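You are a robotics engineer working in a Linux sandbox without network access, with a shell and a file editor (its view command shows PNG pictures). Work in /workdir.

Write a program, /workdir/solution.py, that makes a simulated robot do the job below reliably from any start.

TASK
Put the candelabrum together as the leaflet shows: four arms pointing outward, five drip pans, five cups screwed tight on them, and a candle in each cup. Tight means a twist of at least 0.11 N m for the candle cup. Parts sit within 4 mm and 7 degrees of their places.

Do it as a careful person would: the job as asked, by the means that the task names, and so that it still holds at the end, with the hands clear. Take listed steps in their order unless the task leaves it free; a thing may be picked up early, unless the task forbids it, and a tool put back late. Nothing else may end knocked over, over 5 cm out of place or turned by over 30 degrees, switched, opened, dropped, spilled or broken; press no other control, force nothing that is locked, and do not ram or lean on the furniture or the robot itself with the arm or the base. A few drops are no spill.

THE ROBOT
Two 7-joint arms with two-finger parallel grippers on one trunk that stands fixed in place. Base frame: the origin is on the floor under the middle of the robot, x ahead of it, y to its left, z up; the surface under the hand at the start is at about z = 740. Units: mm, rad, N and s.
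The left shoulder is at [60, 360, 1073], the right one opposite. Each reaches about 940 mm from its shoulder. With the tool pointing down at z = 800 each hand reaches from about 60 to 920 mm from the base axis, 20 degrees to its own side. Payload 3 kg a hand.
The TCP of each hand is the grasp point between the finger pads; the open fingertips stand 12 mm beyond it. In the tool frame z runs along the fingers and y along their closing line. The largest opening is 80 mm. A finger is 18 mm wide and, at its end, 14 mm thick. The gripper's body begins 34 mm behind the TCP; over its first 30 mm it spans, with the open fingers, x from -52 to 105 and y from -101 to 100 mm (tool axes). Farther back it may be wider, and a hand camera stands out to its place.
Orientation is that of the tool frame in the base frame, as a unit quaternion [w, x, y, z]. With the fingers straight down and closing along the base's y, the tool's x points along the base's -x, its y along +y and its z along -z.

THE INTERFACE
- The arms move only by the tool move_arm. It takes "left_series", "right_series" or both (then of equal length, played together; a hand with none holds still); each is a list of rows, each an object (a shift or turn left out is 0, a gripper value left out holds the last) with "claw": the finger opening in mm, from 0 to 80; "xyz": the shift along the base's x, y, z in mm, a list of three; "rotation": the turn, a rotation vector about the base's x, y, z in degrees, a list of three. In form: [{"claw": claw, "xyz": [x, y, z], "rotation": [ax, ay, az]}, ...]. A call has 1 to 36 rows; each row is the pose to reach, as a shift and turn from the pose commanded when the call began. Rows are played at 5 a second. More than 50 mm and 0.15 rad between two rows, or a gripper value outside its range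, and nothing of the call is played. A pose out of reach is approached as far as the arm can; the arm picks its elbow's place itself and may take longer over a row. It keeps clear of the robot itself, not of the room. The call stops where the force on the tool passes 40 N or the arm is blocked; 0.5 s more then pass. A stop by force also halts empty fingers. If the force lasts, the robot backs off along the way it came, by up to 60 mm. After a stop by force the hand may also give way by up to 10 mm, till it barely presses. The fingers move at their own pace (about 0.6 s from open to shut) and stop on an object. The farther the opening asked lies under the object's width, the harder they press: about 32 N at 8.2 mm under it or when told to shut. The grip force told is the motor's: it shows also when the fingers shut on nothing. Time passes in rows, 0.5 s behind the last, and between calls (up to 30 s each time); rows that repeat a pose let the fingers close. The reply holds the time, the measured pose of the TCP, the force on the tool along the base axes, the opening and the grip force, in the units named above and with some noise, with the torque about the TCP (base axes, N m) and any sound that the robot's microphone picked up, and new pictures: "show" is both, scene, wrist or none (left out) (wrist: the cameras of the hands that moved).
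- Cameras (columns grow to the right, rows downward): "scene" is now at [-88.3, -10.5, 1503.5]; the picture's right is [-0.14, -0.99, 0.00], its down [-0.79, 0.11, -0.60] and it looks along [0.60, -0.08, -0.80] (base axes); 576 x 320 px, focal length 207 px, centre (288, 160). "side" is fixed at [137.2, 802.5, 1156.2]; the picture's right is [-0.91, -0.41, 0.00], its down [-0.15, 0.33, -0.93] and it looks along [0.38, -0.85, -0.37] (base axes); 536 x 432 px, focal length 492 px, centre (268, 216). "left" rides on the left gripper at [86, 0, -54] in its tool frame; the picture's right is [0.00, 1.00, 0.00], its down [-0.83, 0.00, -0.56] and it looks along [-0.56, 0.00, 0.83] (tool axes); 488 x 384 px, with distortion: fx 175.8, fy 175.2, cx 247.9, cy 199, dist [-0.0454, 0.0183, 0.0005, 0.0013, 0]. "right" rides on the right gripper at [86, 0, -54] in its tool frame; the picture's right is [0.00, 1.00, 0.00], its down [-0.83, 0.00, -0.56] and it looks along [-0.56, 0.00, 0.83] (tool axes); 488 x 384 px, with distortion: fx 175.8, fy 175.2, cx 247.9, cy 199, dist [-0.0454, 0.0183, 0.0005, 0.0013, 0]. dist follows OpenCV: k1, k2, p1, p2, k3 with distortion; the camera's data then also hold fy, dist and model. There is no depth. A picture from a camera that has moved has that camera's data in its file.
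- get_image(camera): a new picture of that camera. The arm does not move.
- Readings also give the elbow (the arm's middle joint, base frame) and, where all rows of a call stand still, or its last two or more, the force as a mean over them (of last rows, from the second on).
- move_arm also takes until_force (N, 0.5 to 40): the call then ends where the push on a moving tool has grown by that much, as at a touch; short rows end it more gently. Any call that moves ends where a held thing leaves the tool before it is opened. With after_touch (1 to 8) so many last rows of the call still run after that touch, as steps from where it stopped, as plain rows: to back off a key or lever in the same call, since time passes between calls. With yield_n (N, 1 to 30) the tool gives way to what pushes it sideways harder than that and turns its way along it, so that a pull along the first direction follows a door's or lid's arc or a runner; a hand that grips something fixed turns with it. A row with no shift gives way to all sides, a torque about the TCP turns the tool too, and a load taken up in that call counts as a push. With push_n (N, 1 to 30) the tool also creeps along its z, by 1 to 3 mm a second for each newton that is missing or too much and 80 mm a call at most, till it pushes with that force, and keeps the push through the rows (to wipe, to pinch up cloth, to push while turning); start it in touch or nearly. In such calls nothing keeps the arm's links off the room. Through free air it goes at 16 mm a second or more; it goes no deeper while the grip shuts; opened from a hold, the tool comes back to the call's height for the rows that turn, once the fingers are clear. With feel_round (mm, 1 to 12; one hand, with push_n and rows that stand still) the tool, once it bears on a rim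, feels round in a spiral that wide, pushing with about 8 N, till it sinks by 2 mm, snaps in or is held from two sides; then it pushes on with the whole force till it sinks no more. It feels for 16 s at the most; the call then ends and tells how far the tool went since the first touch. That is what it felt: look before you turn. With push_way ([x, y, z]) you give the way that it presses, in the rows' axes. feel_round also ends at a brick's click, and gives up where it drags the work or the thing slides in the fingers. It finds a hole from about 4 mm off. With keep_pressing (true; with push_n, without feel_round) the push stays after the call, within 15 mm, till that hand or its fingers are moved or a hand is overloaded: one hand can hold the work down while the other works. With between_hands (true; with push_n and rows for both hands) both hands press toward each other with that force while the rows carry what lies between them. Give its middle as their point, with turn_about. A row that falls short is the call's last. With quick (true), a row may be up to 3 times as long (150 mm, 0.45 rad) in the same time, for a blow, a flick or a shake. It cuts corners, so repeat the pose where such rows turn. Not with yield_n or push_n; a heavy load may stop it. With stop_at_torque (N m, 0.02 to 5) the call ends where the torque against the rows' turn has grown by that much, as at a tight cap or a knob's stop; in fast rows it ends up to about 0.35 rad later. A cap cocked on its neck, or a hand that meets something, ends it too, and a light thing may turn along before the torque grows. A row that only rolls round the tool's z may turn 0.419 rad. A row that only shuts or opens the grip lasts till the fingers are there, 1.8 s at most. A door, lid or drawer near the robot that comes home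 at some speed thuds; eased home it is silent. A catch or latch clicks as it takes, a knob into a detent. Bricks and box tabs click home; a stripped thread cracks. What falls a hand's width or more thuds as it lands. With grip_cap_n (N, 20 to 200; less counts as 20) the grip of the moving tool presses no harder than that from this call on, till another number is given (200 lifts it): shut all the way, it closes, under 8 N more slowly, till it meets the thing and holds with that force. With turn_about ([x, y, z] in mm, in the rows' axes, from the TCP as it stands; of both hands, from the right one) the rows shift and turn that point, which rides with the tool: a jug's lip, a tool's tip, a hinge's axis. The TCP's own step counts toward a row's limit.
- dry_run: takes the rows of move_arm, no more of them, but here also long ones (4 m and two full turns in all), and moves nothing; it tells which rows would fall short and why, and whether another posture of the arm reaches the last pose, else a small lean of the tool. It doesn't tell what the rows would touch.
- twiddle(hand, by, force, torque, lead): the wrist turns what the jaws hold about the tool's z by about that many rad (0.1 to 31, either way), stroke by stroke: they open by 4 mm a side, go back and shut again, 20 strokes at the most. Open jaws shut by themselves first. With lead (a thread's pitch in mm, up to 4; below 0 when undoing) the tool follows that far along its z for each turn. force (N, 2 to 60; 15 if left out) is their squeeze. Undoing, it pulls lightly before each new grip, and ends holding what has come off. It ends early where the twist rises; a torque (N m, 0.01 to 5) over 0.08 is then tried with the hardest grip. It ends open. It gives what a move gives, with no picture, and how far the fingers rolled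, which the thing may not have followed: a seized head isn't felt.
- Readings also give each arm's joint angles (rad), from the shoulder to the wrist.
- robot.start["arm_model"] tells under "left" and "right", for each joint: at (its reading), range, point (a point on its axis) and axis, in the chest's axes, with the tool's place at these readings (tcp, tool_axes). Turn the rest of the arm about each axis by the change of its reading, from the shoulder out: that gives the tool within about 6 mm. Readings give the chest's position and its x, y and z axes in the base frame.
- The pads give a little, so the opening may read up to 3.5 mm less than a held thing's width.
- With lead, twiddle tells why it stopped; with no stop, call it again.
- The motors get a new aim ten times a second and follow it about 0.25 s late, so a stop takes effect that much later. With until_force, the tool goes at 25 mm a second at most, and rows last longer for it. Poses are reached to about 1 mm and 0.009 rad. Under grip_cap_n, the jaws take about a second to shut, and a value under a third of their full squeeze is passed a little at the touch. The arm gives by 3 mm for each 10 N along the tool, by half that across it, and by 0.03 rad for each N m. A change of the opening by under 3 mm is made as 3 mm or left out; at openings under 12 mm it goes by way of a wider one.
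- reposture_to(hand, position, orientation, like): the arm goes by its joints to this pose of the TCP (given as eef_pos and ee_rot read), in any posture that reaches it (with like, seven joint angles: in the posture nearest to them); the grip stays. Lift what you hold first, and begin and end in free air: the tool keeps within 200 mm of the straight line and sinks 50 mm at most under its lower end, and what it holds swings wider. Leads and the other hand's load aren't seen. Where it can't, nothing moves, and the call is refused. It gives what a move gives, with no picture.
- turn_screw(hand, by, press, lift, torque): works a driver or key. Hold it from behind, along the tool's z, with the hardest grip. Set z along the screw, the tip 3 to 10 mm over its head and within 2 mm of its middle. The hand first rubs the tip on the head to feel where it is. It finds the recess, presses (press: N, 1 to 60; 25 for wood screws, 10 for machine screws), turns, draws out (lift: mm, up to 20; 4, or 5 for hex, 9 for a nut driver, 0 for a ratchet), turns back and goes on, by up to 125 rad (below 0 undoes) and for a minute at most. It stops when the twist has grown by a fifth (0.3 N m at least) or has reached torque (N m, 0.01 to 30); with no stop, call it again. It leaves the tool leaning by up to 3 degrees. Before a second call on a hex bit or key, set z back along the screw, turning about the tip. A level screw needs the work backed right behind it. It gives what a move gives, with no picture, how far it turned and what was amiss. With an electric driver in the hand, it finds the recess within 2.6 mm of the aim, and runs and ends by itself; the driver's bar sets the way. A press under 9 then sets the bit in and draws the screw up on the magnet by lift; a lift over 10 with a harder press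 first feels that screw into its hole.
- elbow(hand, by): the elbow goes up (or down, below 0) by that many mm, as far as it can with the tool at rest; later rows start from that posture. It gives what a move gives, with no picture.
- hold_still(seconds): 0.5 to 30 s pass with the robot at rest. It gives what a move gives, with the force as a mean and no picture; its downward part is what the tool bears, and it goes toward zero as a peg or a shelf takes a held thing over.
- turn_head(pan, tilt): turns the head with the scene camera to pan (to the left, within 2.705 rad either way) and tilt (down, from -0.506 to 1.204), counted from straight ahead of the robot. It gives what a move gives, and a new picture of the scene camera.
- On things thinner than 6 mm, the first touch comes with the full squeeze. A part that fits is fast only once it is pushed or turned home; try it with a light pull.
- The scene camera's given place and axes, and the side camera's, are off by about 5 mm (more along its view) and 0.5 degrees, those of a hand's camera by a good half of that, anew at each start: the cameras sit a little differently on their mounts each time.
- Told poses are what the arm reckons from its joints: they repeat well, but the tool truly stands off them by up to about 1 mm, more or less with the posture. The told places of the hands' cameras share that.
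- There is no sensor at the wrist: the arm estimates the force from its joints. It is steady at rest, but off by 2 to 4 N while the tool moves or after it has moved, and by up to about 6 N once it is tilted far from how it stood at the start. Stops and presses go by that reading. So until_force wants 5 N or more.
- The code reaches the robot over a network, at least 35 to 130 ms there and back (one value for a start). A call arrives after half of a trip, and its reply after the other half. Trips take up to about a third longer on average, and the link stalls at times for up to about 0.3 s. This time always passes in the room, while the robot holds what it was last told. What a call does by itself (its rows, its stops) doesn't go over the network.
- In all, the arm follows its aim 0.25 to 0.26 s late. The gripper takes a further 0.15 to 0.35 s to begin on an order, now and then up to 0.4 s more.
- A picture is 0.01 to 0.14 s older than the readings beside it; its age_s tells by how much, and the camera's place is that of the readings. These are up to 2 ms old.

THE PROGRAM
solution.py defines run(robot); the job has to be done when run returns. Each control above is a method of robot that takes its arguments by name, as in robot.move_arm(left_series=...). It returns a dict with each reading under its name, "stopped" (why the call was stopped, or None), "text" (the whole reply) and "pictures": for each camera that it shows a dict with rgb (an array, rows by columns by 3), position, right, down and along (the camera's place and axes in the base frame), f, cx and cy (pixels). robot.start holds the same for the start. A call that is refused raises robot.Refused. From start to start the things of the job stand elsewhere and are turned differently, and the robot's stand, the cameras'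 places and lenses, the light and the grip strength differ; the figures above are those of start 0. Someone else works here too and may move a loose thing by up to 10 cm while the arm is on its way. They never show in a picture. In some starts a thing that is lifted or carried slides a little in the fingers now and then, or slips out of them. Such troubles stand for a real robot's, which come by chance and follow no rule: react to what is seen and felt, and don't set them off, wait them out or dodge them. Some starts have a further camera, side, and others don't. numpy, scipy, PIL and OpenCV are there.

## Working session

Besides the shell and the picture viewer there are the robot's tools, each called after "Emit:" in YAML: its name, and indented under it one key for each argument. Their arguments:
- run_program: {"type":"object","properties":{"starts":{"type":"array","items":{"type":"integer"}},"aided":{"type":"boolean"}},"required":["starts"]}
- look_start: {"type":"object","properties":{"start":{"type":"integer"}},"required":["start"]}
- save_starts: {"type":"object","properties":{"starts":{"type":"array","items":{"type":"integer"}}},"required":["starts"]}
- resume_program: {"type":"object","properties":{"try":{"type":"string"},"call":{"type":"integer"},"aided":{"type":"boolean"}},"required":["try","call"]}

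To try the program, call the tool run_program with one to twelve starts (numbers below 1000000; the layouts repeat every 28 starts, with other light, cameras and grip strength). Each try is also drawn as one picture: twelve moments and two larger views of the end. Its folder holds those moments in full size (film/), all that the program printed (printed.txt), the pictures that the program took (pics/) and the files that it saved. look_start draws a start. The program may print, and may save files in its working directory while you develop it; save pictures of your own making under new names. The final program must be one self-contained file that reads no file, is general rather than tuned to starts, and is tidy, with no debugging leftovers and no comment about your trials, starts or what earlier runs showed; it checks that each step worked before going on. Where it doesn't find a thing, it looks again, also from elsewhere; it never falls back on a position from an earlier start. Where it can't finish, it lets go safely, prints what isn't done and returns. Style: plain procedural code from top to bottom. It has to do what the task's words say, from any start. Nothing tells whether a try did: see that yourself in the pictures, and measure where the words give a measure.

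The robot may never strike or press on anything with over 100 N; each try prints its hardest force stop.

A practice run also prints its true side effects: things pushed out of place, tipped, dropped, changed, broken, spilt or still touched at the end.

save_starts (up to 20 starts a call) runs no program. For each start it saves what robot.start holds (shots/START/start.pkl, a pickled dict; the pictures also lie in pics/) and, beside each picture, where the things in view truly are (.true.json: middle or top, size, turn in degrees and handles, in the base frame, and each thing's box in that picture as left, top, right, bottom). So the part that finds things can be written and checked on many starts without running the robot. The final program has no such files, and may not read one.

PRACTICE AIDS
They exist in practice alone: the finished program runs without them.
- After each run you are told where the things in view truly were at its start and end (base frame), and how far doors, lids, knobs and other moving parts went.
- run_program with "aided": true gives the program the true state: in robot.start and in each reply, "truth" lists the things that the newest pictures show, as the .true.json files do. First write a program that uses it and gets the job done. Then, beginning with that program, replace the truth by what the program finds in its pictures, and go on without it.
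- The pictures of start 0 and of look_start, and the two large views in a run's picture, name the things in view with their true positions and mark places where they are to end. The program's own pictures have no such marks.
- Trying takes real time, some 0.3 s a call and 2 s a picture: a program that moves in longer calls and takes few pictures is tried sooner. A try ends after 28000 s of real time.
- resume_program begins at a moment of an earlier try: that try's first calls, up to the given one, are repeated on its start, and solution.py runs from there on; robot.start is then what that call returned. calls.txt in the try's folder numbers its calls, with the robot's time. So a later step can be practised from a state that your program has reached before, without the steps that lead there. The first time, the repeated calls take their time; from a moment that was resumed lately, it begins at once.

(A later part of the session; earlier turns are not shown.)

```bash
cd /workdir && cat dev/core.py; tail -n 130 solution.py; ls runs* 2>/dev/null | head
```

```text
import glob,pickle,os,sys,time,json
for _f in sorted(glob.glob('/workdir/src/*.py')): exec(compile(open(_f).read(),_f,'exec'))
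np.set_printoptions(precision=2,suppress=True,linewidth=170)
def tool_from_cam(p):
    told=np.eye(4); told[:3]=np.column_stack([p[n] for n in ('right','down','along','position')])
    M=np.eye(4); M[:3]=np.column_stack([[0,1,0],[-0.8268,0,-0.5625],[-0.5625,0,0.8268],[86,0,-54]])
    return told@inverse(M)
def pk(f,gap,cam):
    r=pickle.load(open(f,'rb')); p=list(r['pictures'].values())[0]
    return make_view(p,tool_from_cam(p),gap,cam)
def ps(T):
    return '(%.2f %.2f %.2f yaw %.1f slant %.1f)'%(*T[:3,3],heading(T[:,0]),slant(T))
def draw(view,items,size=440,half=None,others=(),fingers=False,label=''):
    shp=lambda k:SHAPES[k] if isinstance(k,str) else k
    px=project(view,apply(items[0][1],shp(items[0][0])['cloud']))[0]
    px=np.clip(px,0,view['size'])
    c=(px.min(0)+px.max(0))/2; half=half or max((px.max(0)-px.min(0)).max()/2*1.15,15)
    s=size/(2*half); A=np.array([[s,0,size/2-s*c[0]],[0,s,size/2-s*c[1]]])
    im=np.clip(cv2.warpAffine(view['rgb'],A,(size,size),flags=cv2.INTER_CUBIC)*1.25,0,255).astype(np.uint8)[...,::-1].copy()
    for (k,T),col in zip(items,[(0,0,255),(255,0,0),(0,255,0),(255,0,255)]*9):
        P,_,w=visible_edges(view,shp(k),T,others)
        for u in project(view,P)[0]*s+A[:,2]: cv2.circle(im,tuple(int(round(x*4)) for x in u),3,col,-1,cv2.LINE_AA,2)
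    if fingers:
        m=cv2.warpAffine(silhouette(view,[view['fingers']]),A,(size,size),flags=cv2.INTER_NEAREST)
        cv2.drawContours(im,cv2.findContours(m,cv2.RETR_LIST,cv2.CHAIN_APPROX_NONE)[0],-1,(0,255,0),1)
    cv2.putText(im,label,(3,14),0,0.45,(255,255,255),1,cv2.LINE_AA)
    return im
def sheet(ims,cols,f='/workdir/view/a.png'):
    ims=list(ims)
    while len(ims)%cols: ims.append(ims[0]*0)
    cv2.imwrite(f,np.vstack([np.hstack(ims[i:i+cols]) for i in range(0,len(ims),cols)]))
def truth0(s):
    T={}
    for f in glob.glob(f'/workdir/shots/{s%28}/pics/*.true.json'):
        for t in json.load(open(f))['things']: T[(t['name'],tuple(t['centre']))]=t
    return list(T.values())
CEN={'arm':(46,0,23),'pan':(0,0,6),'cup':(0,0,16),'candle':(0,0,45)}
def terr(th,truth):
    c=apply(th['pose'],CEN[th['kind']]); L=[t for t in truth if t['name'].endswith(th['kind'])]
    t=min(L,key=lambda t:length(c-t['centre'])); e=c-t['centre']
    if length(e)>25: return None
    return np.r_[e,wrap(heading(th['pose'][:,0])-t['yaw']) if th['kind']=='arm' else 0]
_t=open('/workdir/dev/tail.py').read()
exec(_t[:_t.index('def log')])
QUIET=False
def log(*a):
    if not QUIET: print(*a)
def checkpoint(job): pass
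def lv(d,n,job):
    r=pickle.load(open(f'{d}/v{n:03d}.pkl','rb')); h=list(r['pictures'])[0]; j={'now':r}
    v=make_view(r['pictures'][h],tool_pose(j,h),finger_gap(j,h),job['cameras'][h]); v['truth']=r.get('truth'); v['hand']=h
    return v
def lj(d,n=9999):
    f=max((f for f in glob.glob(d+'/job*.pkl') if int(f.split('job')[-1][:-4])<=n),key=lambda f:int(f.split('job')[-1][:-4]))
    return pickle.load(open(f,'rb'))
te=lambda *a:''
    else:
        move_part(job, kind)
    return True


def recover(job):
    """After a mishap: lifts the hands and puts down what is still held."""
    for hand in HANDS:
        if job["aim"][hand][2, 3] < TABLE + 260:
            move(job, hand, [within_reach(job, hand, raised(job["aim"][hand], 40))], stride=10)
    if job["load"]:
        set_down(job)


def work(job):
    """Goes on step by step while the job gets ahead. Returns the last mishap if it had to give up."""
    mishap, upset, best, idle = "the job didn't get ahead", False, 0, 0
    while idle < 36:
        done = sum("place" in thing for thing in job["things"]) + len(job["tight"])
        best, idle = max(best, done), 0 if done > best else idle + 1
        job["whim"] = min(idle // 7, 4)
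        try:
            if upset:
                recover(job)
            upset = False
            checkpoint(job)  #D
            if not next_step(job):
                return None
        except (RuntimeError, job["robot"].Refused) as trouble:
            log('TROUBLE', trouble)  #D
            mishap, upset, job["reviewed"] = str(trouble), True, "nothing"
    return mishap


def run(robot):
    chest = np.array(robot.start["chest position"])
    job = {"robot": robot, "aim": {}, "things": [], "wood": np.zeros((0, 3)), "load": None, "tight": set(),
           "shoulder": {hand: chest + robot.start["arm_model"][hand]["point"][0] for hand in HANDS},
           "cameras": {hand: {"error": np.eye(4)} for hand in HANDS}, "last seen": [], "scans": 0,
           "surveyed": False, "reviewed": ORDER[0], "random": np.random.default_rng(0), "whim": 0}
    job.update(DEV.get('resume', {}))  #D
    for hand in HANDS:
        note_reply(job, hand, robot.start)
    mishap = work(job)
    try:
        if mishap:
            recover(job)
        for hand in HANDS:
            park(job, hand)
    except (RuntimeError, robot.Refused) as trouble:
        print(f"The hands couldn't be cleared: {trouble}.")
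    if mishap:
        lacking = [f"{count} {kind}(s) not in place" for kind in ORDER
                   if (count := sum(not mounted(job, kind, place) for place in range(COUNT[kind])))]
        print(f"Not done: {', '.join([*lacking, f'{len(slack_cups(job))} mounted cup(s) not tight'])}; {mishap}.")
    else:
        print("The candelabrum is put together.")

_move, _pick_up = move, pick_up
def pick_up(job, plan):
    if 'rng' not in DEV: DEV['rng'] = np.random.default_rng(int(1000 * abs(job['foot']['pose'][0, 3])))
    r = DEV['rng'].random()
    DEV['drop'] = 'lift' if r < 0.14 else 'carry' if r < 0.28 else None
    _pick_up(job, plan)
def move(job, hand, poses, **o):
    if carries(job, hand) and DEV.get('drop'):
        start = job['aim'][hand]
        way = steps(job, hand, [start, *poses], min(o.get('stride', 45), 30))
        if DEV['drop'] == 'lift':
            DEV['drop'] = None; log('DROP lift', job['load']['thing']['kind'])
            _move(job, hand, [raised(start, 16)], stride=8)
            _move(job, hand, [job['aim'][hand]], claw=80, hold=4)
            _move(job, hand, [raised(start, 100)])
            _move(job, hand, [job['aim'][hand]], claw=0, hold=5)
        elif len(way) > 8 and length((way[-1] - start)[:2, 3]) > 60:
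            DEV['drop'] = None
            i = DEV['rng'].integers(1, len(way) + 1)
            _move(job, hand, way[:i], stride=45)
            log('DROP carry', job['load']['thing']['kind'], pt(job['aim'][hand]))
            _move(job, hand, [job['aim'][hand]], claw=80, hold=4)
            _move(job, hand, [raised(job['aim'][hand], 40)])
            _move(job, hand, [job['aim'][hand]], claw=0, hold=5)
    return _move(job, hand, poses, **o)

import pickle, time
np.set_printoptions(precision=2, suppress=True, linewidth=200)
DEV = {'n': 0, 't': 0.0, 'job': None, 'truth': []}
def ps(T):
    return '(%.1f %.1f %.1f yaw %.1f sl %.1f)' % (*T[:3, 3], heading(T[:, 0]), slant(T))
def pt(T):
    y = heading(T[:3, 1]) - 90; z = (turn(z=-y) @ T)[:3, 2]
    return '(%.1f %.1f %.1f yaw %.0f tilt %.0f lean %.0f)' % (*T[:3, 3], wrap(y), np.degrees(np.arctan2(z[0], -z[2])), np.degrees(np.arcsin(T[2, 1])))
def th(t):
    return '%s%s m%.2f c%.2f' % (t['kind'], ps(t['pose']), t.get('met', -1), t.get('match', -1))
def log(*a):
    print('[%d %.0f]' % (DEV['n'], DEV['t']), *a, file=open('log.txt', 'a'))
def checkpoint(job):
    pickle.dump({k: v for k, v in job.items() if k not in ('robot', 'now', 'views')}, open('job%03d.pkl' % DEV['n'], 'wb'))
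class Proxy:
    def __init__(s, robot): s.r = robot; s.start = robot.start; s.Refused = robot.Refused
    def __getattr__(s, name):
        def call(**kw):
            DEV['n'] += 1
            r = getattr(s.r, name)(**kw)
            DEV['t'] = r.get('time_s', DEV['t'])
            if r.get('stopped') and 'as much as was asked' not in r['stopped']: log('   STOP', name, r['stopped'])
            snd = [l for l in r['text'].split('\n') if any(w in l for w in ('sound', 'heard', 'thud', 'click', 'crack'))]
            if snd: log('   SOUND', snd)
            if r.get('pictures'):
                pickle.dump(r, open('v%03d.pkl' % DEV['n'], 'wb')); DEV['truth'] = r.get('truth', [])
            return r
        return call
CEN = {'arm': (46, 0, 23), 'pan': (0, 0, 6), 'cup': (0, 0, 16), 'candle': (0, 0, 45)}
def te(kind, T):
    L = [t for t in DEV['truth'] if t['name'].endswith(kind)]
    if not L: return ''
    c = apply(T, CEN[kind]); e = c - min(L, key=lambda t: length(c - t['centre']))['centre']
    return 'ERR %s' % e.round(1) if length(e) < 25 else ''
_fit = fit
def fit(views, kind, pose, spread, others=(), frame=None, mount=(0, 0)):
    r = _fit(views, kind, pose, spread, others, frame, mount)
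    if len(views) == 1:
        import sys
        pickle.dump((DEV['n'], sys._getframe(1).f_code.co_name, kind, pose, spread, [(next(k for k in SHAPES if SHAPES[k] is s), T) for s, T in others], frame, r), open('fits.pkl', 'ab'))
    return r
_run = run
def run(robot):
    t = time.process_time()
    try: _run(Proxy(robot))
    finally: log('END cpu %.0f' % (time.process_time() - t))
003_start0
004_start0
005_start0
006_start1
007_start0
007_start1
007_start2
007_start3
007_start4
007_start5
```

```bash
cd /workdir && cp solution.py dev/solution_019.py && python3 - <<'E'
import glob
s=open('solution.py').read()
src=''.join(open(f).read() for f in sorted(glob.glob('src/*.py')))
print(s.startswith(src))
tail=open('dev/tail.py').read()
print(s.endswith(tail))
open('dev/x_drop.py','w').write(s[len(src):len(s)-len(tail)].lstrip('\n'))
E
cp -r src dev/src_019; cat src/a_head.py src/b_shapes.py src/c_vision.py src/d_find.py
```

```text
True
True
"""Puts the candelabrum together: four arms, five drip pans, five cups, five candles.

Lengths are in mm and angles in degrees. A pose is a 4 x 4 matrix in the base frame.
A thing is a dict with its kind and its pose; `job` holds all that is known so far.
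"""
import re
from contextlib import suppress
from itertools import product

import cv2
import numpy as np
from scipy.spatial import cKDTree
from scipy.spatial.transform import Rotation

TABLE = 740.0
UP = np.array([0.0, 0.0, 1.0])
HANDS = ("left", "right")
SIDE = {"left": 1, "right": -1}


# ---------------------------------------------------------------- poses

def turn(x=0.0, y=0.0, z=0.0):
    """The pose that turns by this rotation vector."""
    pose = np.eye(4)
    pose[:3, :3] = cv2.Rodrigues(np.radians([x, y, z], dtype=float))[0]
    return pose


def shift(x=0.0, y=0.0, z=0.0):
    pose = np.eye(4)
    pose[:3, 3] = x, y, z
    return pose


def inverse(pose):
    return np.linalg.inv(pose)


def apply(pose, points):
    return np.asarray(points, float) @ pose[:3, :3].T + pose[:3, 3]


def length(vectors):
    return np.linalg.norm(vectors, axis=-1)


def unit(vectors):
    return vectors / np.maximum(length(vectors), 1e-9)[..., None]


def heading(vector):
    return np.degrees(np.arctan2(vector[1], vector[0]))


def wrap(angle):
    return (angle + 180) % 360 - 180


def turn_between(first, second):
    """The rotation vector, in base axes, that takes the first pose's turn to the second's."""
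    return Rotation.from_matrix(second[:3, :3] @ first[:3, :3].T).as_rotvec(degrees=True)


def slant(pose):
    """How far the z axis of a pose leans from upright."""
    return np.degrees(np.arccos(np.clip(pose[2, 2], -1, 1)))


# ---------------------------------------------------------------- shapes

BLOCK_TOP = 82.0        # the face of the foot that has the sockets
SOCKET_OUT = 21.0
PEG_LENGTH = 20.0
DROOP = 1.1             # of an arm in its socket
ARM_SEAT = (88.0, 0.0, 34.0)    # the collar that bears a pan, on an arm and on the foot
FOOT_SEAT = (0.0, 0.0, 122.0)
STUD_HEIGHT = 12.0
PAN_FLOOR = 2.0
CUP_FLOOR = 14.0
CUP_HEIGHT = 34.0
THREAD = 3.0            # how far a cup is screwed down
ARM_PATH = [(6, 29), (22.3, 32.5), (38.8, 22.4), (60.8, 7.2), (79.3, 6.6), (87, 17.6), (88, 26)]


def lathe(profile, at=(0, 0, 0), sides=32):
    """Rings of a turned piece from (radius, height) pairs, listed upward on its outside."""
    angle = np.arange(sides) * 2 * np.pi / sides
    return np.array([np.c_[r * np.cos(angle), r * np.sin(angle), np.full(sides, z)] for r, z in profile]) + at


def prism(sections):
    """Rings of a piece from rectangular sections (x from, x to, y from, y to, z), closed at its ends."""
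    rings = np.array([[(x1, y1, z), (x0, y1, z), (x0, y0, z), (x1, y0, z)] for x0, x1, y0, y1, z in sections], float)
    return np.array([0 * rings[0] + rings[0].mean(0), *rings, 0 * rings[0] + rings[-1].mean(0)])


def square(profile, at=(0, 0, 0)):
    return prism([(-half, half, -half, half, z) for half, z in profile]) + at


def tube(path, radius, sides=20):
    """Rings of a bent tube from (x, z) points along its middle."""
    middle = np.array([(x, 0, z) for x, z in path], float)
    ahead = unit(np.diff(middle, axis=0))
    ahead = unit(np.vstack([ahead[:1], ahead]) + np.vstack([ahead, ahead[-1:]]))
    angle = np.arange(sides)[:, None] * 2 * np.pi / sides
    across = np.array([0.0, 1.0, 0.0])
    return np.array([m + radius * (np.cos(angle) * across + np.sin(angle) * np.cross(a, across))
                     for m, a in zip(middle, ahead)])


def make_shape(pieces, spacing=1.5):
    """Triangles of these pieces, and points along their edges with the two faces that meet there."""
    triangles, edges = [], []
    for rings in pieces:
        onward = np.roll(rings, -1, axis=1)
        normal = unit(np.cross(onward[1:] - rings[:-1], rings[1:] - onward[:-1]))
        triangles += [np.stack([rings[:-1], onward[:-1], onward[1:]], 2).reshape(-1, 3, 3),
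                      np.stack([rings[:-1], onward[1:], rings[1:]], 2).reshape(-1, 3, 3)]
        edges += [np.stack([rings[1:-1], onward[1:-1], normal[:-1], normal[1:]], 2).reshape(-1, 4, 3),
                  np.stack([rings[:-1], rings[1:], normal, np.roll(normal, 1, axis=1)], 2).reshape(-1, 4, 3)]
    edges = np.vstack(edges)
    edges = edges[length(edges[:, 1] - edges[:, 0]) > 0.2]
    span = edges[:, 1] - edges[:, 0]
    count = np.ceil(length(span) / spacing).astype(int)
    of = np.repeat(np.arange(len(edges)), count)
    along = np.concatenate([(np.arange(n) + 0.5) / n for n in count])
    points = edges[of, 0] + along[:, None] * span[of]
    skin = points[np.unique(np.round(points / 4), axis=0, return_index=True)[1]]
    return {"pieces": pieces, "triangles": np.vstack(triangles), "points": points, "tangents": unit(span)[of],
            "lengths": (length(span) / count)[of], "faces": edges[of, 2:],
            "sharp": (edges[of, 2] * edges[of, 3]).sum(1) < 0.5, "cloud": skin,
            "core": np.array([skin[near].mean(0) for near in cKDTree(skin).query_ball_point(skin, 12)])}


def collar_and_stud(seat):
    return lathe([(0, -9), (5.5, -9), (11, -4), (11, 0), (3, 0), (3, 11), (2, STUD_HEIGHT), (0, STUD_HEIGHT)], seat)


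def fingers_shape(gap):
    """Both fingers and the gripper's body in the tool frame, a little oversize."""
    pieces = [prism([(-32, 32, -105, 105, -75), (-22, 22, -105, 105, -33)])]
    sections = [(13, 8, 44, -36), (13, 8, 32, -22), (10, 7, 16, -7), (10, -0.5, 16, -6.5), (10, -0.5, 15, 13)]
    for side in (1, -1):
        pieces.append(prism([(-x, x, *sorted([side * (gap / 2 + a), side * (gap / 2 + b)]), z)
                             for x, a, b, z in sections]))
    return make_shape(pieces, 50)


SHAPES = {
    "foot": make_shape([
        lathe([(0, 0), (61.1, 0), (61.1, 9), (20, 16), (8, 28), (13, 34), (13, 46), (8, 53), (8, 62)], sides=64),
        square([(31, 62), (31, BLOCK_TOP)]),
        lathe([(8, BLOCK_TOP), (8, 102), (10.5, 107), (6, 118)]),
        collar_and_stud(FOOT_SEAT),
        *[square([(5, 0), (5, 0.1)], apply(turn(z=a), (SOCKET_OUT, 0, BLOCK_TOP)))[1:] for a in (0, 90, 180, 270)]]),
    "arm": make_shape([
        square([(4, 0), (5, 1.3), (5, PEG_LENGTH), (6.6, PEG_LENGTH), (6.6, 35.5)]),
        tube(ARM_PATH, 5.3),
        collar_and_stud(ARM_SEAT)]),
    "pan": make_shape([
        lathe([(3.5, 0), (22.2, 0), (25, 12), (23, 12), (20.5, 3.5), (18, PAN_FLOOR), (3.5, PAN_FLOOR), (3.5, 0)],
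              sides=48)]),
    "cup": make_shape([
        lathe([(3.3, 10), (3.3, 0), (12, 0), (12, 2.7), (8, 6), (8, 8.8), (13.2, 12.3), (13.8, 27), (16, CUP_HEIGHT),
               (12.3, CUP_HEIGHT), (10.6, 24), (10.6, 17), (8, CUP_FLOOR), (0, CUP_FLOOR)])]),
    "candle": make_shape([lathe([(0, 0), (9, 0), (10, 3), (10, 81.8), (4, 90), (0, 90.5)])]),
    "rack": make_shape([lathe([(11, 0), (16, 0), (16, 15), (11, 15), (11, 0)], sides=12)]),
    "leaflet": make_shape([prism([(0.576 * z, 0.576 * z + 4, -210, 210, z) for z in np.linspace(0, 257, 18)])], 10),
}
COLOURS = {"foot": "brass", "arm": "brass", "pan": "pale", "cup": "brass", "candle": "pale", "leaflet": "paper"}
# The ways in which each kind can rest: on the table, an arm also in the jig and a candle in its rack.
RESTS = {
    "foot": [np.eye(4)],
    "leaflet": [np.eye(4)],
    "arm": [turn(y=2), shift(z=8)] + [shift(z=4.6) @ turn(y=-0.6) @ turn(x=side * 79) for side in (1, -1)],
    "pan": [np.eye(4), shift(z=12) @ turn(x=180)],
    "cup": [np.eye(4), shift(z=CUP_HEIGHT) @ turn(x=180), shift(-16, 0, 14) @ turn(y=90)],
    "candle": [shift(z=5), shift(-45, 0, 10) @ turn(y=90)],
}


# ---------------------------------------------------------------- pictures

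def ramp(values, low, high):
    return np.clip((values - low) / (high - low), 0, 1)


def make_view(picture, tool, gap, camera):
    """An undistorted hand picture, with maps of what is table, brass, wood and pale in it.

    `camera` holds what has been learnt about this camera: the table's tint and its mount's error."""
    lens = np.array([[picture["f"], 0, picture["cx"]], [0, picture.get("fy", picture["f"]), picture["cy"]], [0, 0, 1]])
    size = picture["rgb"].shape[1::-1]
    maps = cv2.initUndistortRectifyMap(lens, np.array(picture.get("dist", np.zeros(5))), None, lens, size, cv2.CV_32F)
    rgb = cv2.remap(picture["rgb"].astype(np.float32), *maps, cv2.INTER_CUBIC, borderMode=cv2.BORDER_REPLICATE)
    light = cv2.GaussianBlur((np.maximum(rgb, 0) / 255) ** 2.2, (0, 0), 0.5)
    rgb = np.maximum(cv2.GaussianBlur(rgb, (0, 0), 0.6), 0)
    tint = -np.diff(np.log(rgb + 6), axis=2)
    if "tint" not in camera:
        lit = tint[rgb[..., 1] > 40]
        camera["tint"] = np.median(lit[lit[:, 0] < np.percentile(lit[:, 0], 5) + 0.12], axis=0)
    red, yellow = np.moveaxis(tint - camera["tint"], 2, 0)
    other = ramp(red + 0.4 * np.maximum(yellow, 0), 0.1, 0.2)
    brass = ramp(yellow - 0.6 * np.clip(red, 0.2, 0.7), 0.0, 0.16)
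    wood = (1 - brass) * ramp(red + yellow, 0.55, 0.7)
    told = np.eye(4)
    told[:3] = np.column_stack([picture[name] for name in ("right", "down", "along", "position")])
    return {"rgb": rgb, "lens": lens, "size": size, "told": told, "camera": camera, "tool": tool,
            "fingers": (fingers_shape(gap), tool), "table": 1 - other, "brass": brass, "wood": wood,
            "pale": other * (1 - brass - wood), "paper": other, "light": light}


def camera_pose(view):
    return view["told"] @ view["camera"]["error"]


def project(view, points):
    """Pixels and depths of points given in the base frame."""
    seen = apply(inverse(camera_pose(view)), points)
    depth = np.maximum(seen[..., 2], 5.0)
    return seen[..., :2] / depth[..., None] * np.diag(view["lens"])[:2] + view["lens"][:2, 2], depth


def in_picture(view, pixels, margin=4):
    return ((pixels > margin) & (pixels < np.array(view["size"]) - 1 - margin)).all(-1)


def silhouette(view, bodies):
    """The mask that these (shape, pose) pairs cover in the picture."""
    mask = np.zeros(view["size"][::-1], np.uint8)
    for shape, pose in bodies:
        for rings in shape["pieces"]:
            pixels, depth = project(view, apply(pose, rings))
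            pixels = np.round(8 * pixels).astype(np.int32)
            for i in range(len(rings) - 1):
                if depth[i:i + 2].max() > 10:
                    cv2.fillConvexPoly(mask, cv2.convexHull(pixels[i:i + 2].reshape(-1, 2)), 1, shift=3)
    return mask


def grown(mask, pixels):
    return cv2.dilate(mask, cv2.getStructuringElement(cv2.MORPH_ELLIPSE, (2 * pixels + 1,) * 2))


def hidden(view, points, bodies):
    """Which of the points lie behind one of the bodies."""
    eye = camera_pose(view)[:3, 3]
    rays = (points - eye).astype(np.float32)
    slack = (1 - 0.8 / length(rays))[:, None]
    behind = np.zeros(len(points), bool)
    for shape, pose in bodies:
        a, b, c = np.moveaxis(apply(pose, shape["triangles"]) - eye, 1, 0)
        normal = np.cross(b - a, c - a)
        offset = (normal * a).sum(1)
        front = offset < -1e-6
        a, b, c, normal, offset = (v[front].astype(np.float32) for v in (a, b, c, normal, offset))
        hit = slack * (rays @ normal.T) < offset
        for one, two in ((a, b), (b, c), (c, a)):
            hit &= rays @ np.cross(one, two - one).T <= 0
        behind |= hit.any(1)
    return behind


def visible_edges(view, shape, pose, others):
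    """Points on the outline and the sharp edges that this view shows, with picture normals and weights."""
    towards = unit(apply(inverse(pose), camera_pose(view)[:3, 3]) - shape["points"])
    facing = (shape["faces"] * towards[:, None]).sum(2) > 0
    keep = np.flatnonzero((facing[:, 0] != facing[:, 1]) | (shape["sharp"] & facing.any(1)))
    points = apply(pose, shape["points"][keep])
    pixels, depth = project(view, points)
    along = project(view, points + 0.1 * shape["tangents"][keep] @ pose[:3, :3].T)[0] - pixels
    weight = np.minimum(10 * length(along) * shape["lengths"][keep], 3.0)
    good = in_picture(view, pixels) & (depth > 20) & ~hidden(view, points, [(shape, pose), view["fingers"], *others])
    return points[good], unit(along[good])[:, ::-1] * (1, -1), weight[good]


def small_move(change):
    return shift(*change[:3]) @ turn(*change[3:])


def edge_evidence(views, shape, pose, frame, others, offsets):
    """For each visible edge point: the picture's edge strength at these offsets across it, its weight,
    and how far it moves for a small move of the thing (in `frame`) or of the camera on its mount."""
    strengths, weights, slopes = [np.zeros((0, len(offsets)))], [np.zeros(0)], [np.zeros((0, 12))]
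    for view in views:
        points, across, weight = visible_edges(view, shape, pose, others)
        if not len(points):
            continue
        pixels = project(view, points)[0]
        lines = [(pixels[:, None] + (offsets[:, None] + side) * across[:, None]).astype(np.float32)
                 for side in (-0.6, 0.6)]
        before, after = (cv2.remap(view["light"], line, None, cv2.INTER_CUBIC, borderMode=cv2.BORDER_REPLICATE)
                         for line in lines)
        moves = [axes @ small_move(sign * 0.1 * step) @ inverse(axes)
                 for axes, sign in ((frame, 1), (camera_pose(view), -1)) for step in np.eye(6)]
        slopes.append(np.column_stack([10 * ((project(view, apply(move, points))[0] - pixels) * across).sum(1)
                                       for move in moves]))
        step = after - before
        step = cv2.GaussianBlur(length(step - 0.6 * step.mean(2, keepdims=True)), (5, 1), 1.2)
        peak = (step > np.roll(step, 1, 1)) & (step >= np.roll(step, -1, 1))
        peak[:, [0, -1]] = False
        contrast = step / (length(after + before) + 0.06)
        strengths.append(peak * contrast ** 2 / (contrast ** 2 + 0.025 ** 2))
        weights.append(weight)
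    return np.vstack(strengths), np.concatenate(weights), np.vstack(slopes)


def best_jump(peaks, weight, offsets, slope, start, count):
    """The change, in units of the doubt, that lays the most edge points on picture edges; from so many guesses."""
    trial = np.random.default_rng(0).normal(size=(count, len(start))) * np.linspace(0, 1.5, count)[:, None]
    squares = (slope[:, :, None] * slope[:, None]).reshape(len(slope), -1)
    for tolerance in (2.5, 1.7, 1.2, 1.0, 0.8, 0.7, 0.6, 0.6)[3 * (count == 1):]:
        bell = np.exp(-0.5 * ((offsets[:, None] - offsets) / tolerance) ** 2) + 1e-12
        at = np.arange(len(peaks)), np.searchsorted(offsets[:-1] + 0.125, trial @ slope.T)
        mass = (peaks @ bell)[at] + 1e-9
        trust = weight * np.minimum(mass, 1)
        best = np.argmax(trust.sum(1) - 0.5 * ((start + trial) ** 2).sum(1))
        pull = (trust * (peaks * offsets @ bell)[at] / mass) @ slope - start
        stiffness = (trust @ squares).reshape(count, len(start), -1) + np.eye(len(start))
        trial = np.linalg.solve(stiffness, pull[..., None])[..., 0]
    return trial[best], trust[best].sum() / weight.sum()


def fit(views, kind, pose, spread, others=(), frame=None, mount=(0, 0)):
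    """Moves a thing's pose till its edges lie on the edges in the pictures.

    `spread` is the doubt in its shift and turn along the axes of `frame` (its own if left out).
    With `mount`, the doubt in the camera's shift and turn, that camera's error is corrected too.
    Returns the pose and the share of the visible edges that were met."""
    frame = pose if frame is None else frame
    doubt = np.r_[spread, np.repeat(mount, 3)].astype(float)
    free = doubt > 0
    camera = views[0]["camera"]
    first, error = pose, camera["error"]
    state, change = np.zeros(free.sum()), np.zeros(12)
    for reach, count in ((26, 120), (10, 40), (3, 1)):
        offsets = np.arange(-reach, reach + 0.01, 0.25)
        peaks, weight, slope = edge_evidence(views, SHAPES[kind], pose, pose @ inverse(first) @ frame, others, offsets)
        if weight.sum() < 15:
            return first, 0.0
        step, met = best_jump(peaks, weight, offsets, slope[:, free] * doubt[free], state, count)
        state += step
        change[free] = state * doubt[free]
        pose = frame @ small_move(change[:6]) @ inverse(frame) @ first
        camera["error"] = error @ small_move(change[6:])
    return pose, met


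def wary_fit(views, kind, pose, usual, rare, others, frame):
    """Fits with the usual doubt and with the large one of a rare case, which has to do clearly better to count."""
    near, far = (fit(views, kind, pose, spread, list(map(body, others)), frame) for spread in (usual, rare))
    return far if far[1] > near[1] + 0.05 else near


# ---------------------------------------------------------------- finding things on the table

def body(thing):
    return SHAPES[thing["kind"]], thing["pose"]


def cloud(thing):
    return apply(thing["pose"], SHAPES[thing["kind"]]["cloud"])


def middle(thing):
    points = cloud(thing)
    return (points.min(0) + points.max(0)) / 2


def table_grid(low, high, step):
    x, y = np.meshgrid(np.arange(low[0], high[0], step), np.arange(low[1], high[1], step))
    return np.c_[x.ravel(), y.ravel(), np.full(x.size, TABLE)]


def colour_maps(views, colour, known):
    """Each view's map of a colour, not a number where the hand or a known thing covers it."""
    return [np.where(grown(silhouette(view, [view["fingers"], *map(body, known)]), 2), np.nan, view[colour])
            for view in views]


def colour_at(views, maps, points):
    """The mean and the least value that the maps show at these points; near views count more."""
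    total, weights, least = np.zeros(points.shape[:-1]), np.zeros(points.shape[:-1]), np.full(points.shape[:-1], np.nan)
    for view, values in zip(views, maps):
        pixels = project(view, points)[0]
        inside = in_picture(view, pixels)
        pixels = np.where(inside[..., None], pixels + 0.5, 0).astype(int)
        value = np.where(inside, values[pixels[..., 1], pixels[..., 0]], np.nan)
        weight = np.isfinite(value) / ((points - view["told"][:3, 3]) ** 2).sum(-1)
        total, weights, least = total + weight * np.nan_to_num(value), weights + weight, np.fmin(least, value)
    return np.where(weights > 0, total / np.maximum(weights, 1e-12), 0.3), np.nan_to_num(least, nan=0.3)


def thinned(points, count):
    """So many of the points, spread out evenly."""
    chosen, gap = [0], length(points - points[0])
    while len(chosen) < count:
        chosen.append(gap.argmax())
        gap = np.minimum(gap, length(points - points[chosen[-1]]))
    return points[chosen]


def probe_points(kind, rest):
    """Points inside a thing that rests in this way, and points close beside it."""
    if kind == "leaflet":
        inner = [(0.58 * z + 6, y, z) for z in (3, 30, 80) for y in np.linspace(-202, 202, 7)]
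        outer = [(-8, y, 0) for y in np.linspace(-202, 202, 7)] + [(x, y, 0) for x in (5, 15, 30) for y in (-218, 218)]
        return np.array(inner), np.array(outer)
    skin, core = apply(rest, SHAPES[kind]["cloud"]), apply(rest, SHAPES[kind]["core"])
    around = table_grid(skin.min(0) - 12, skin.max(0) + 12, 1.5)[:, :2]
    gap = cKDTree(skin[:, :2]).query(around)[0]
    beyond = length(around) > 20 if kind == "pan" else length(around) > 62 if kind == "foot" else True
    around = around[(gap > 6) & (gap < 8) & beyond & (length(around) > 8)]
    nearest = cKDTree(skin[:, :2]).query(around, 4)[1]
    return thinned(core, 30), thinned(np.c_[around, skin[nearest, 2].mean(1)], 24)


def candidates(views, maps, kind, rest, spots, count):
    """Rough poses, among these spots, at which the colours agree with such a thing."""
    inner, outer = probe_points(kind, rest)
    yaws = range(0, 360, 8) if kind == "arm" else range(0, 360, 15) if abs(rest[2, 2]) < 0.5 else [0]
    yaws = {"foot": range(0, 90, 10), "leaflet": range(-45, 46, 3)}.get(kind, yaws)
    anchor = inner[np.argsort(length(inner[:, :2]))[:3]] if len(yaws) > 1 else inner[:6]
    spots = spots[colour_at(views, maps, spots[:, None] + anchor)[0].mean(1) > 0.3]
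    if not len(spots):
        return []
    scores = np.zeros((len(yaws), len(spots)))
    for score, yaw in zip(scores, yaws):
        likely = colour_at(views, maps, spots[:, None] + apply(turn(z=yaw), inner[:5]))[0].mean(1) > 0.35
        places = spots[likely, None]
        score[likely] = (colour_at(views, maps, places + apply(turn(z=yaw), inner))[0].mean(1)
                         - colour_at(views, maps, places + apply(turn(z=yaw), outer))[1].mean(1))
    poses = []
    while len(poses) < count and scores.max() > 0.35:
        i, j = np.unravel_index(scores.argmax(), scores.shape)
        poses.append(shift(*spots[j]) @ turn(z=yaws[i]) @ rest)
        scores[np.ix_(abs(wrap(np.array(yaws) - yaws[i])) < 50, length(spots - spots[j]) < 25)] = 0
    return poses


def nearest_views(views, kind, pose, count=3):
    """The views that show this thing largest and least cut off."""
    points = apply(pose, SHAPES[kind]["cloud"][::12])
    worth = []
    for view in views:
        seen = in_picture(view, project(view, points)[0]) & ~hidden(view, points, [view["fingers"]])
        worth.append(seen.mean() ** 3 / length(points.mean(0) - view["told"][:3, 3]))
    return [views[i] for i in np.argsort(worth)[::-1][:count]]


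def colour_match(views, kind, pose, others):
    """How well this thing's colour fills its outline and stays within it: 1 at best."""
    fill, spill = [np.zeros(0)], [np.zeros(1)]
    for view in views:
        mask = silhouette(view, [(SHAPES[kind], pose)])
        free = grown(silhouette(view, [view["fingers"], *others]), 1) == 0
        band = int(np.clip(1200 / length(pose[:3, 3] - view["told"][:3, 3]), 3, 9))
        fill.append(view[COLOURS[kind]][(mask > 0) & free])
        spill.append(view[COLOURS[kind]][(grown(mask, band + 1) > grown(mask, 1)) & free])
    fill = np.concatenate(fill)
    return fill.mean() - np.concatenate(spill).mean() if len(fill) > 25 else 0.0


def settle(views, kind, pose, known):
    """A thing that rests on the table or, perhaps askew, on something low; its pose fitted to the pictures and rated."""
    views, centre = nearest_views(views, kind, pose), shift(*middle({"kind": kind, "pose": pose}))
    lying, bodies = abs(pose[2, 2]) < 0.5, list(map(body, known))
    spin = 8 if kind == "foot" or lying else 3 if kind in ("arm", "leaflet") else 0
    usual, rare = [3, 3, 1, 2, 2, spin] if lying else [3, 3, 0.3, 0, 0, spin], [4, 4, 4, 3, 3, spin]
    if kind in ("foot", "leaflet"):
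        usual, rare = [3, 3, 0, 0, 0, spin], [6, 6, 0, 0, 0, spin]
    if kind == "candle" and not lying:
        bodies.append((SHAPES["rack"], pose))
    best, met = fit(views, kind, pose, usual, bodies, centre)
    guesses = [(pose, rare, 0.05)]
    if kind == "arm" and met < 0.42 or kind == "candle" and lying:
        guesses.append((centre @ turn(z=180) @ inverse(centre) @ pose, [4, 4, 1, 2, 2, 8], 0.03))
    if met < 0.42 and kind in ORDER and colour_match(views, kind, best, bodies) > 0.45:
        guesses += [(centre @ shift(z=6) @ turn(x, y) @ inverse(centre) @ pose, [4, 4, 4, 7, 7, spin], 0.08)
                    for x, y in ((0, 0), (16, 0), (-16, 0), (0, 16), (0, -16))]
    for guess, spread, margin in guesses:
        other, its_met = fit(views, kind, guess, spread, bodies, centre)
        if its_met > met + margin and apply(other, SHAPES[kind]["cloud"])[:, 2].min() > TABLE - 2.5:
            best, met = other, its_met
    return {"kind": kind, "pose": best, "met": met, "match": colour_match(views, kind, best, bodies)}


def overlap(one, two):
    if "leaflet" in (one["kind"], two["kind"]):
        leaflet, thing = (one, two) if one["kind"] == "leaflet" else (two, one)
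        x, y, _ = apply(inverse(leaflet["pose"]), middle(thing))
        return x > 0 and abs(y) < 215
    small, large = sorted((cloud(one), cloud(two)), key=len)
    return (cKDTree(large).query(small)[0] < 6).mean() > 0.25


def find(views, wanted, known, low=(230, -820), high=(1010, 620), any_way_up=False):
    """The best things of the wanted kinds (kind: how many) in a stretch of the table, beside the known ones."""
    rated = []
    for kind, count in wanted.items():
        maps = colour_maps(views, COLOURS[kind], known)
        spots = table_grid(low, high, 8 if kind in ("foot", "leaflet") else 4)
        for rest in [rest for rest in RESTS[kind] if any_way_up or slant(rest) < 5]:
            for pose in candidates(views, maps, kind, rest, spots, 2 * count + 2):
                near = [other for other in known if length(middle(other) - pose[:3, 3]) < 220]
                rated.append(settle(views, kind, pose, near))
    found = []
    for thing in sorted(rated, key=lambda thing: -thing["met"] - thing["match"]):
        room = sum(other["kind"] == thing["kind"] for other in found) < wanted[thing["kind"]]
        if room and believable(thing) and not any(overlap(thing, other) for other in known + found):
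            found.append(thing)
    return found


def believable(thing):
    return thing["match"] > 0.45 and thing["met"] > 0.25 or thing["match"] > 0.15 and thing["met"] > 0.65


def off_table_points(views, known):
    """Points at the table's height where no bare table is seen: beyond its edges, or under something unknown."""
    grid = table_grid((230, -600), (900, 600), 10)
    return grid[colour_at(views, colour_maps(views, "table", known), grid)[0] < 0.25]


def wood_points(views):
    """Points that may lie in the wooden jig and rack."""
    grid = table_grid((230, -820), (1010, 620), 6)
    points = np.vstack([grid + height * UP for height in (5, 16, 26)])
    return points[colour_at(views, colour_maps(views, "wood", []), points)[0] > 0.7]
```

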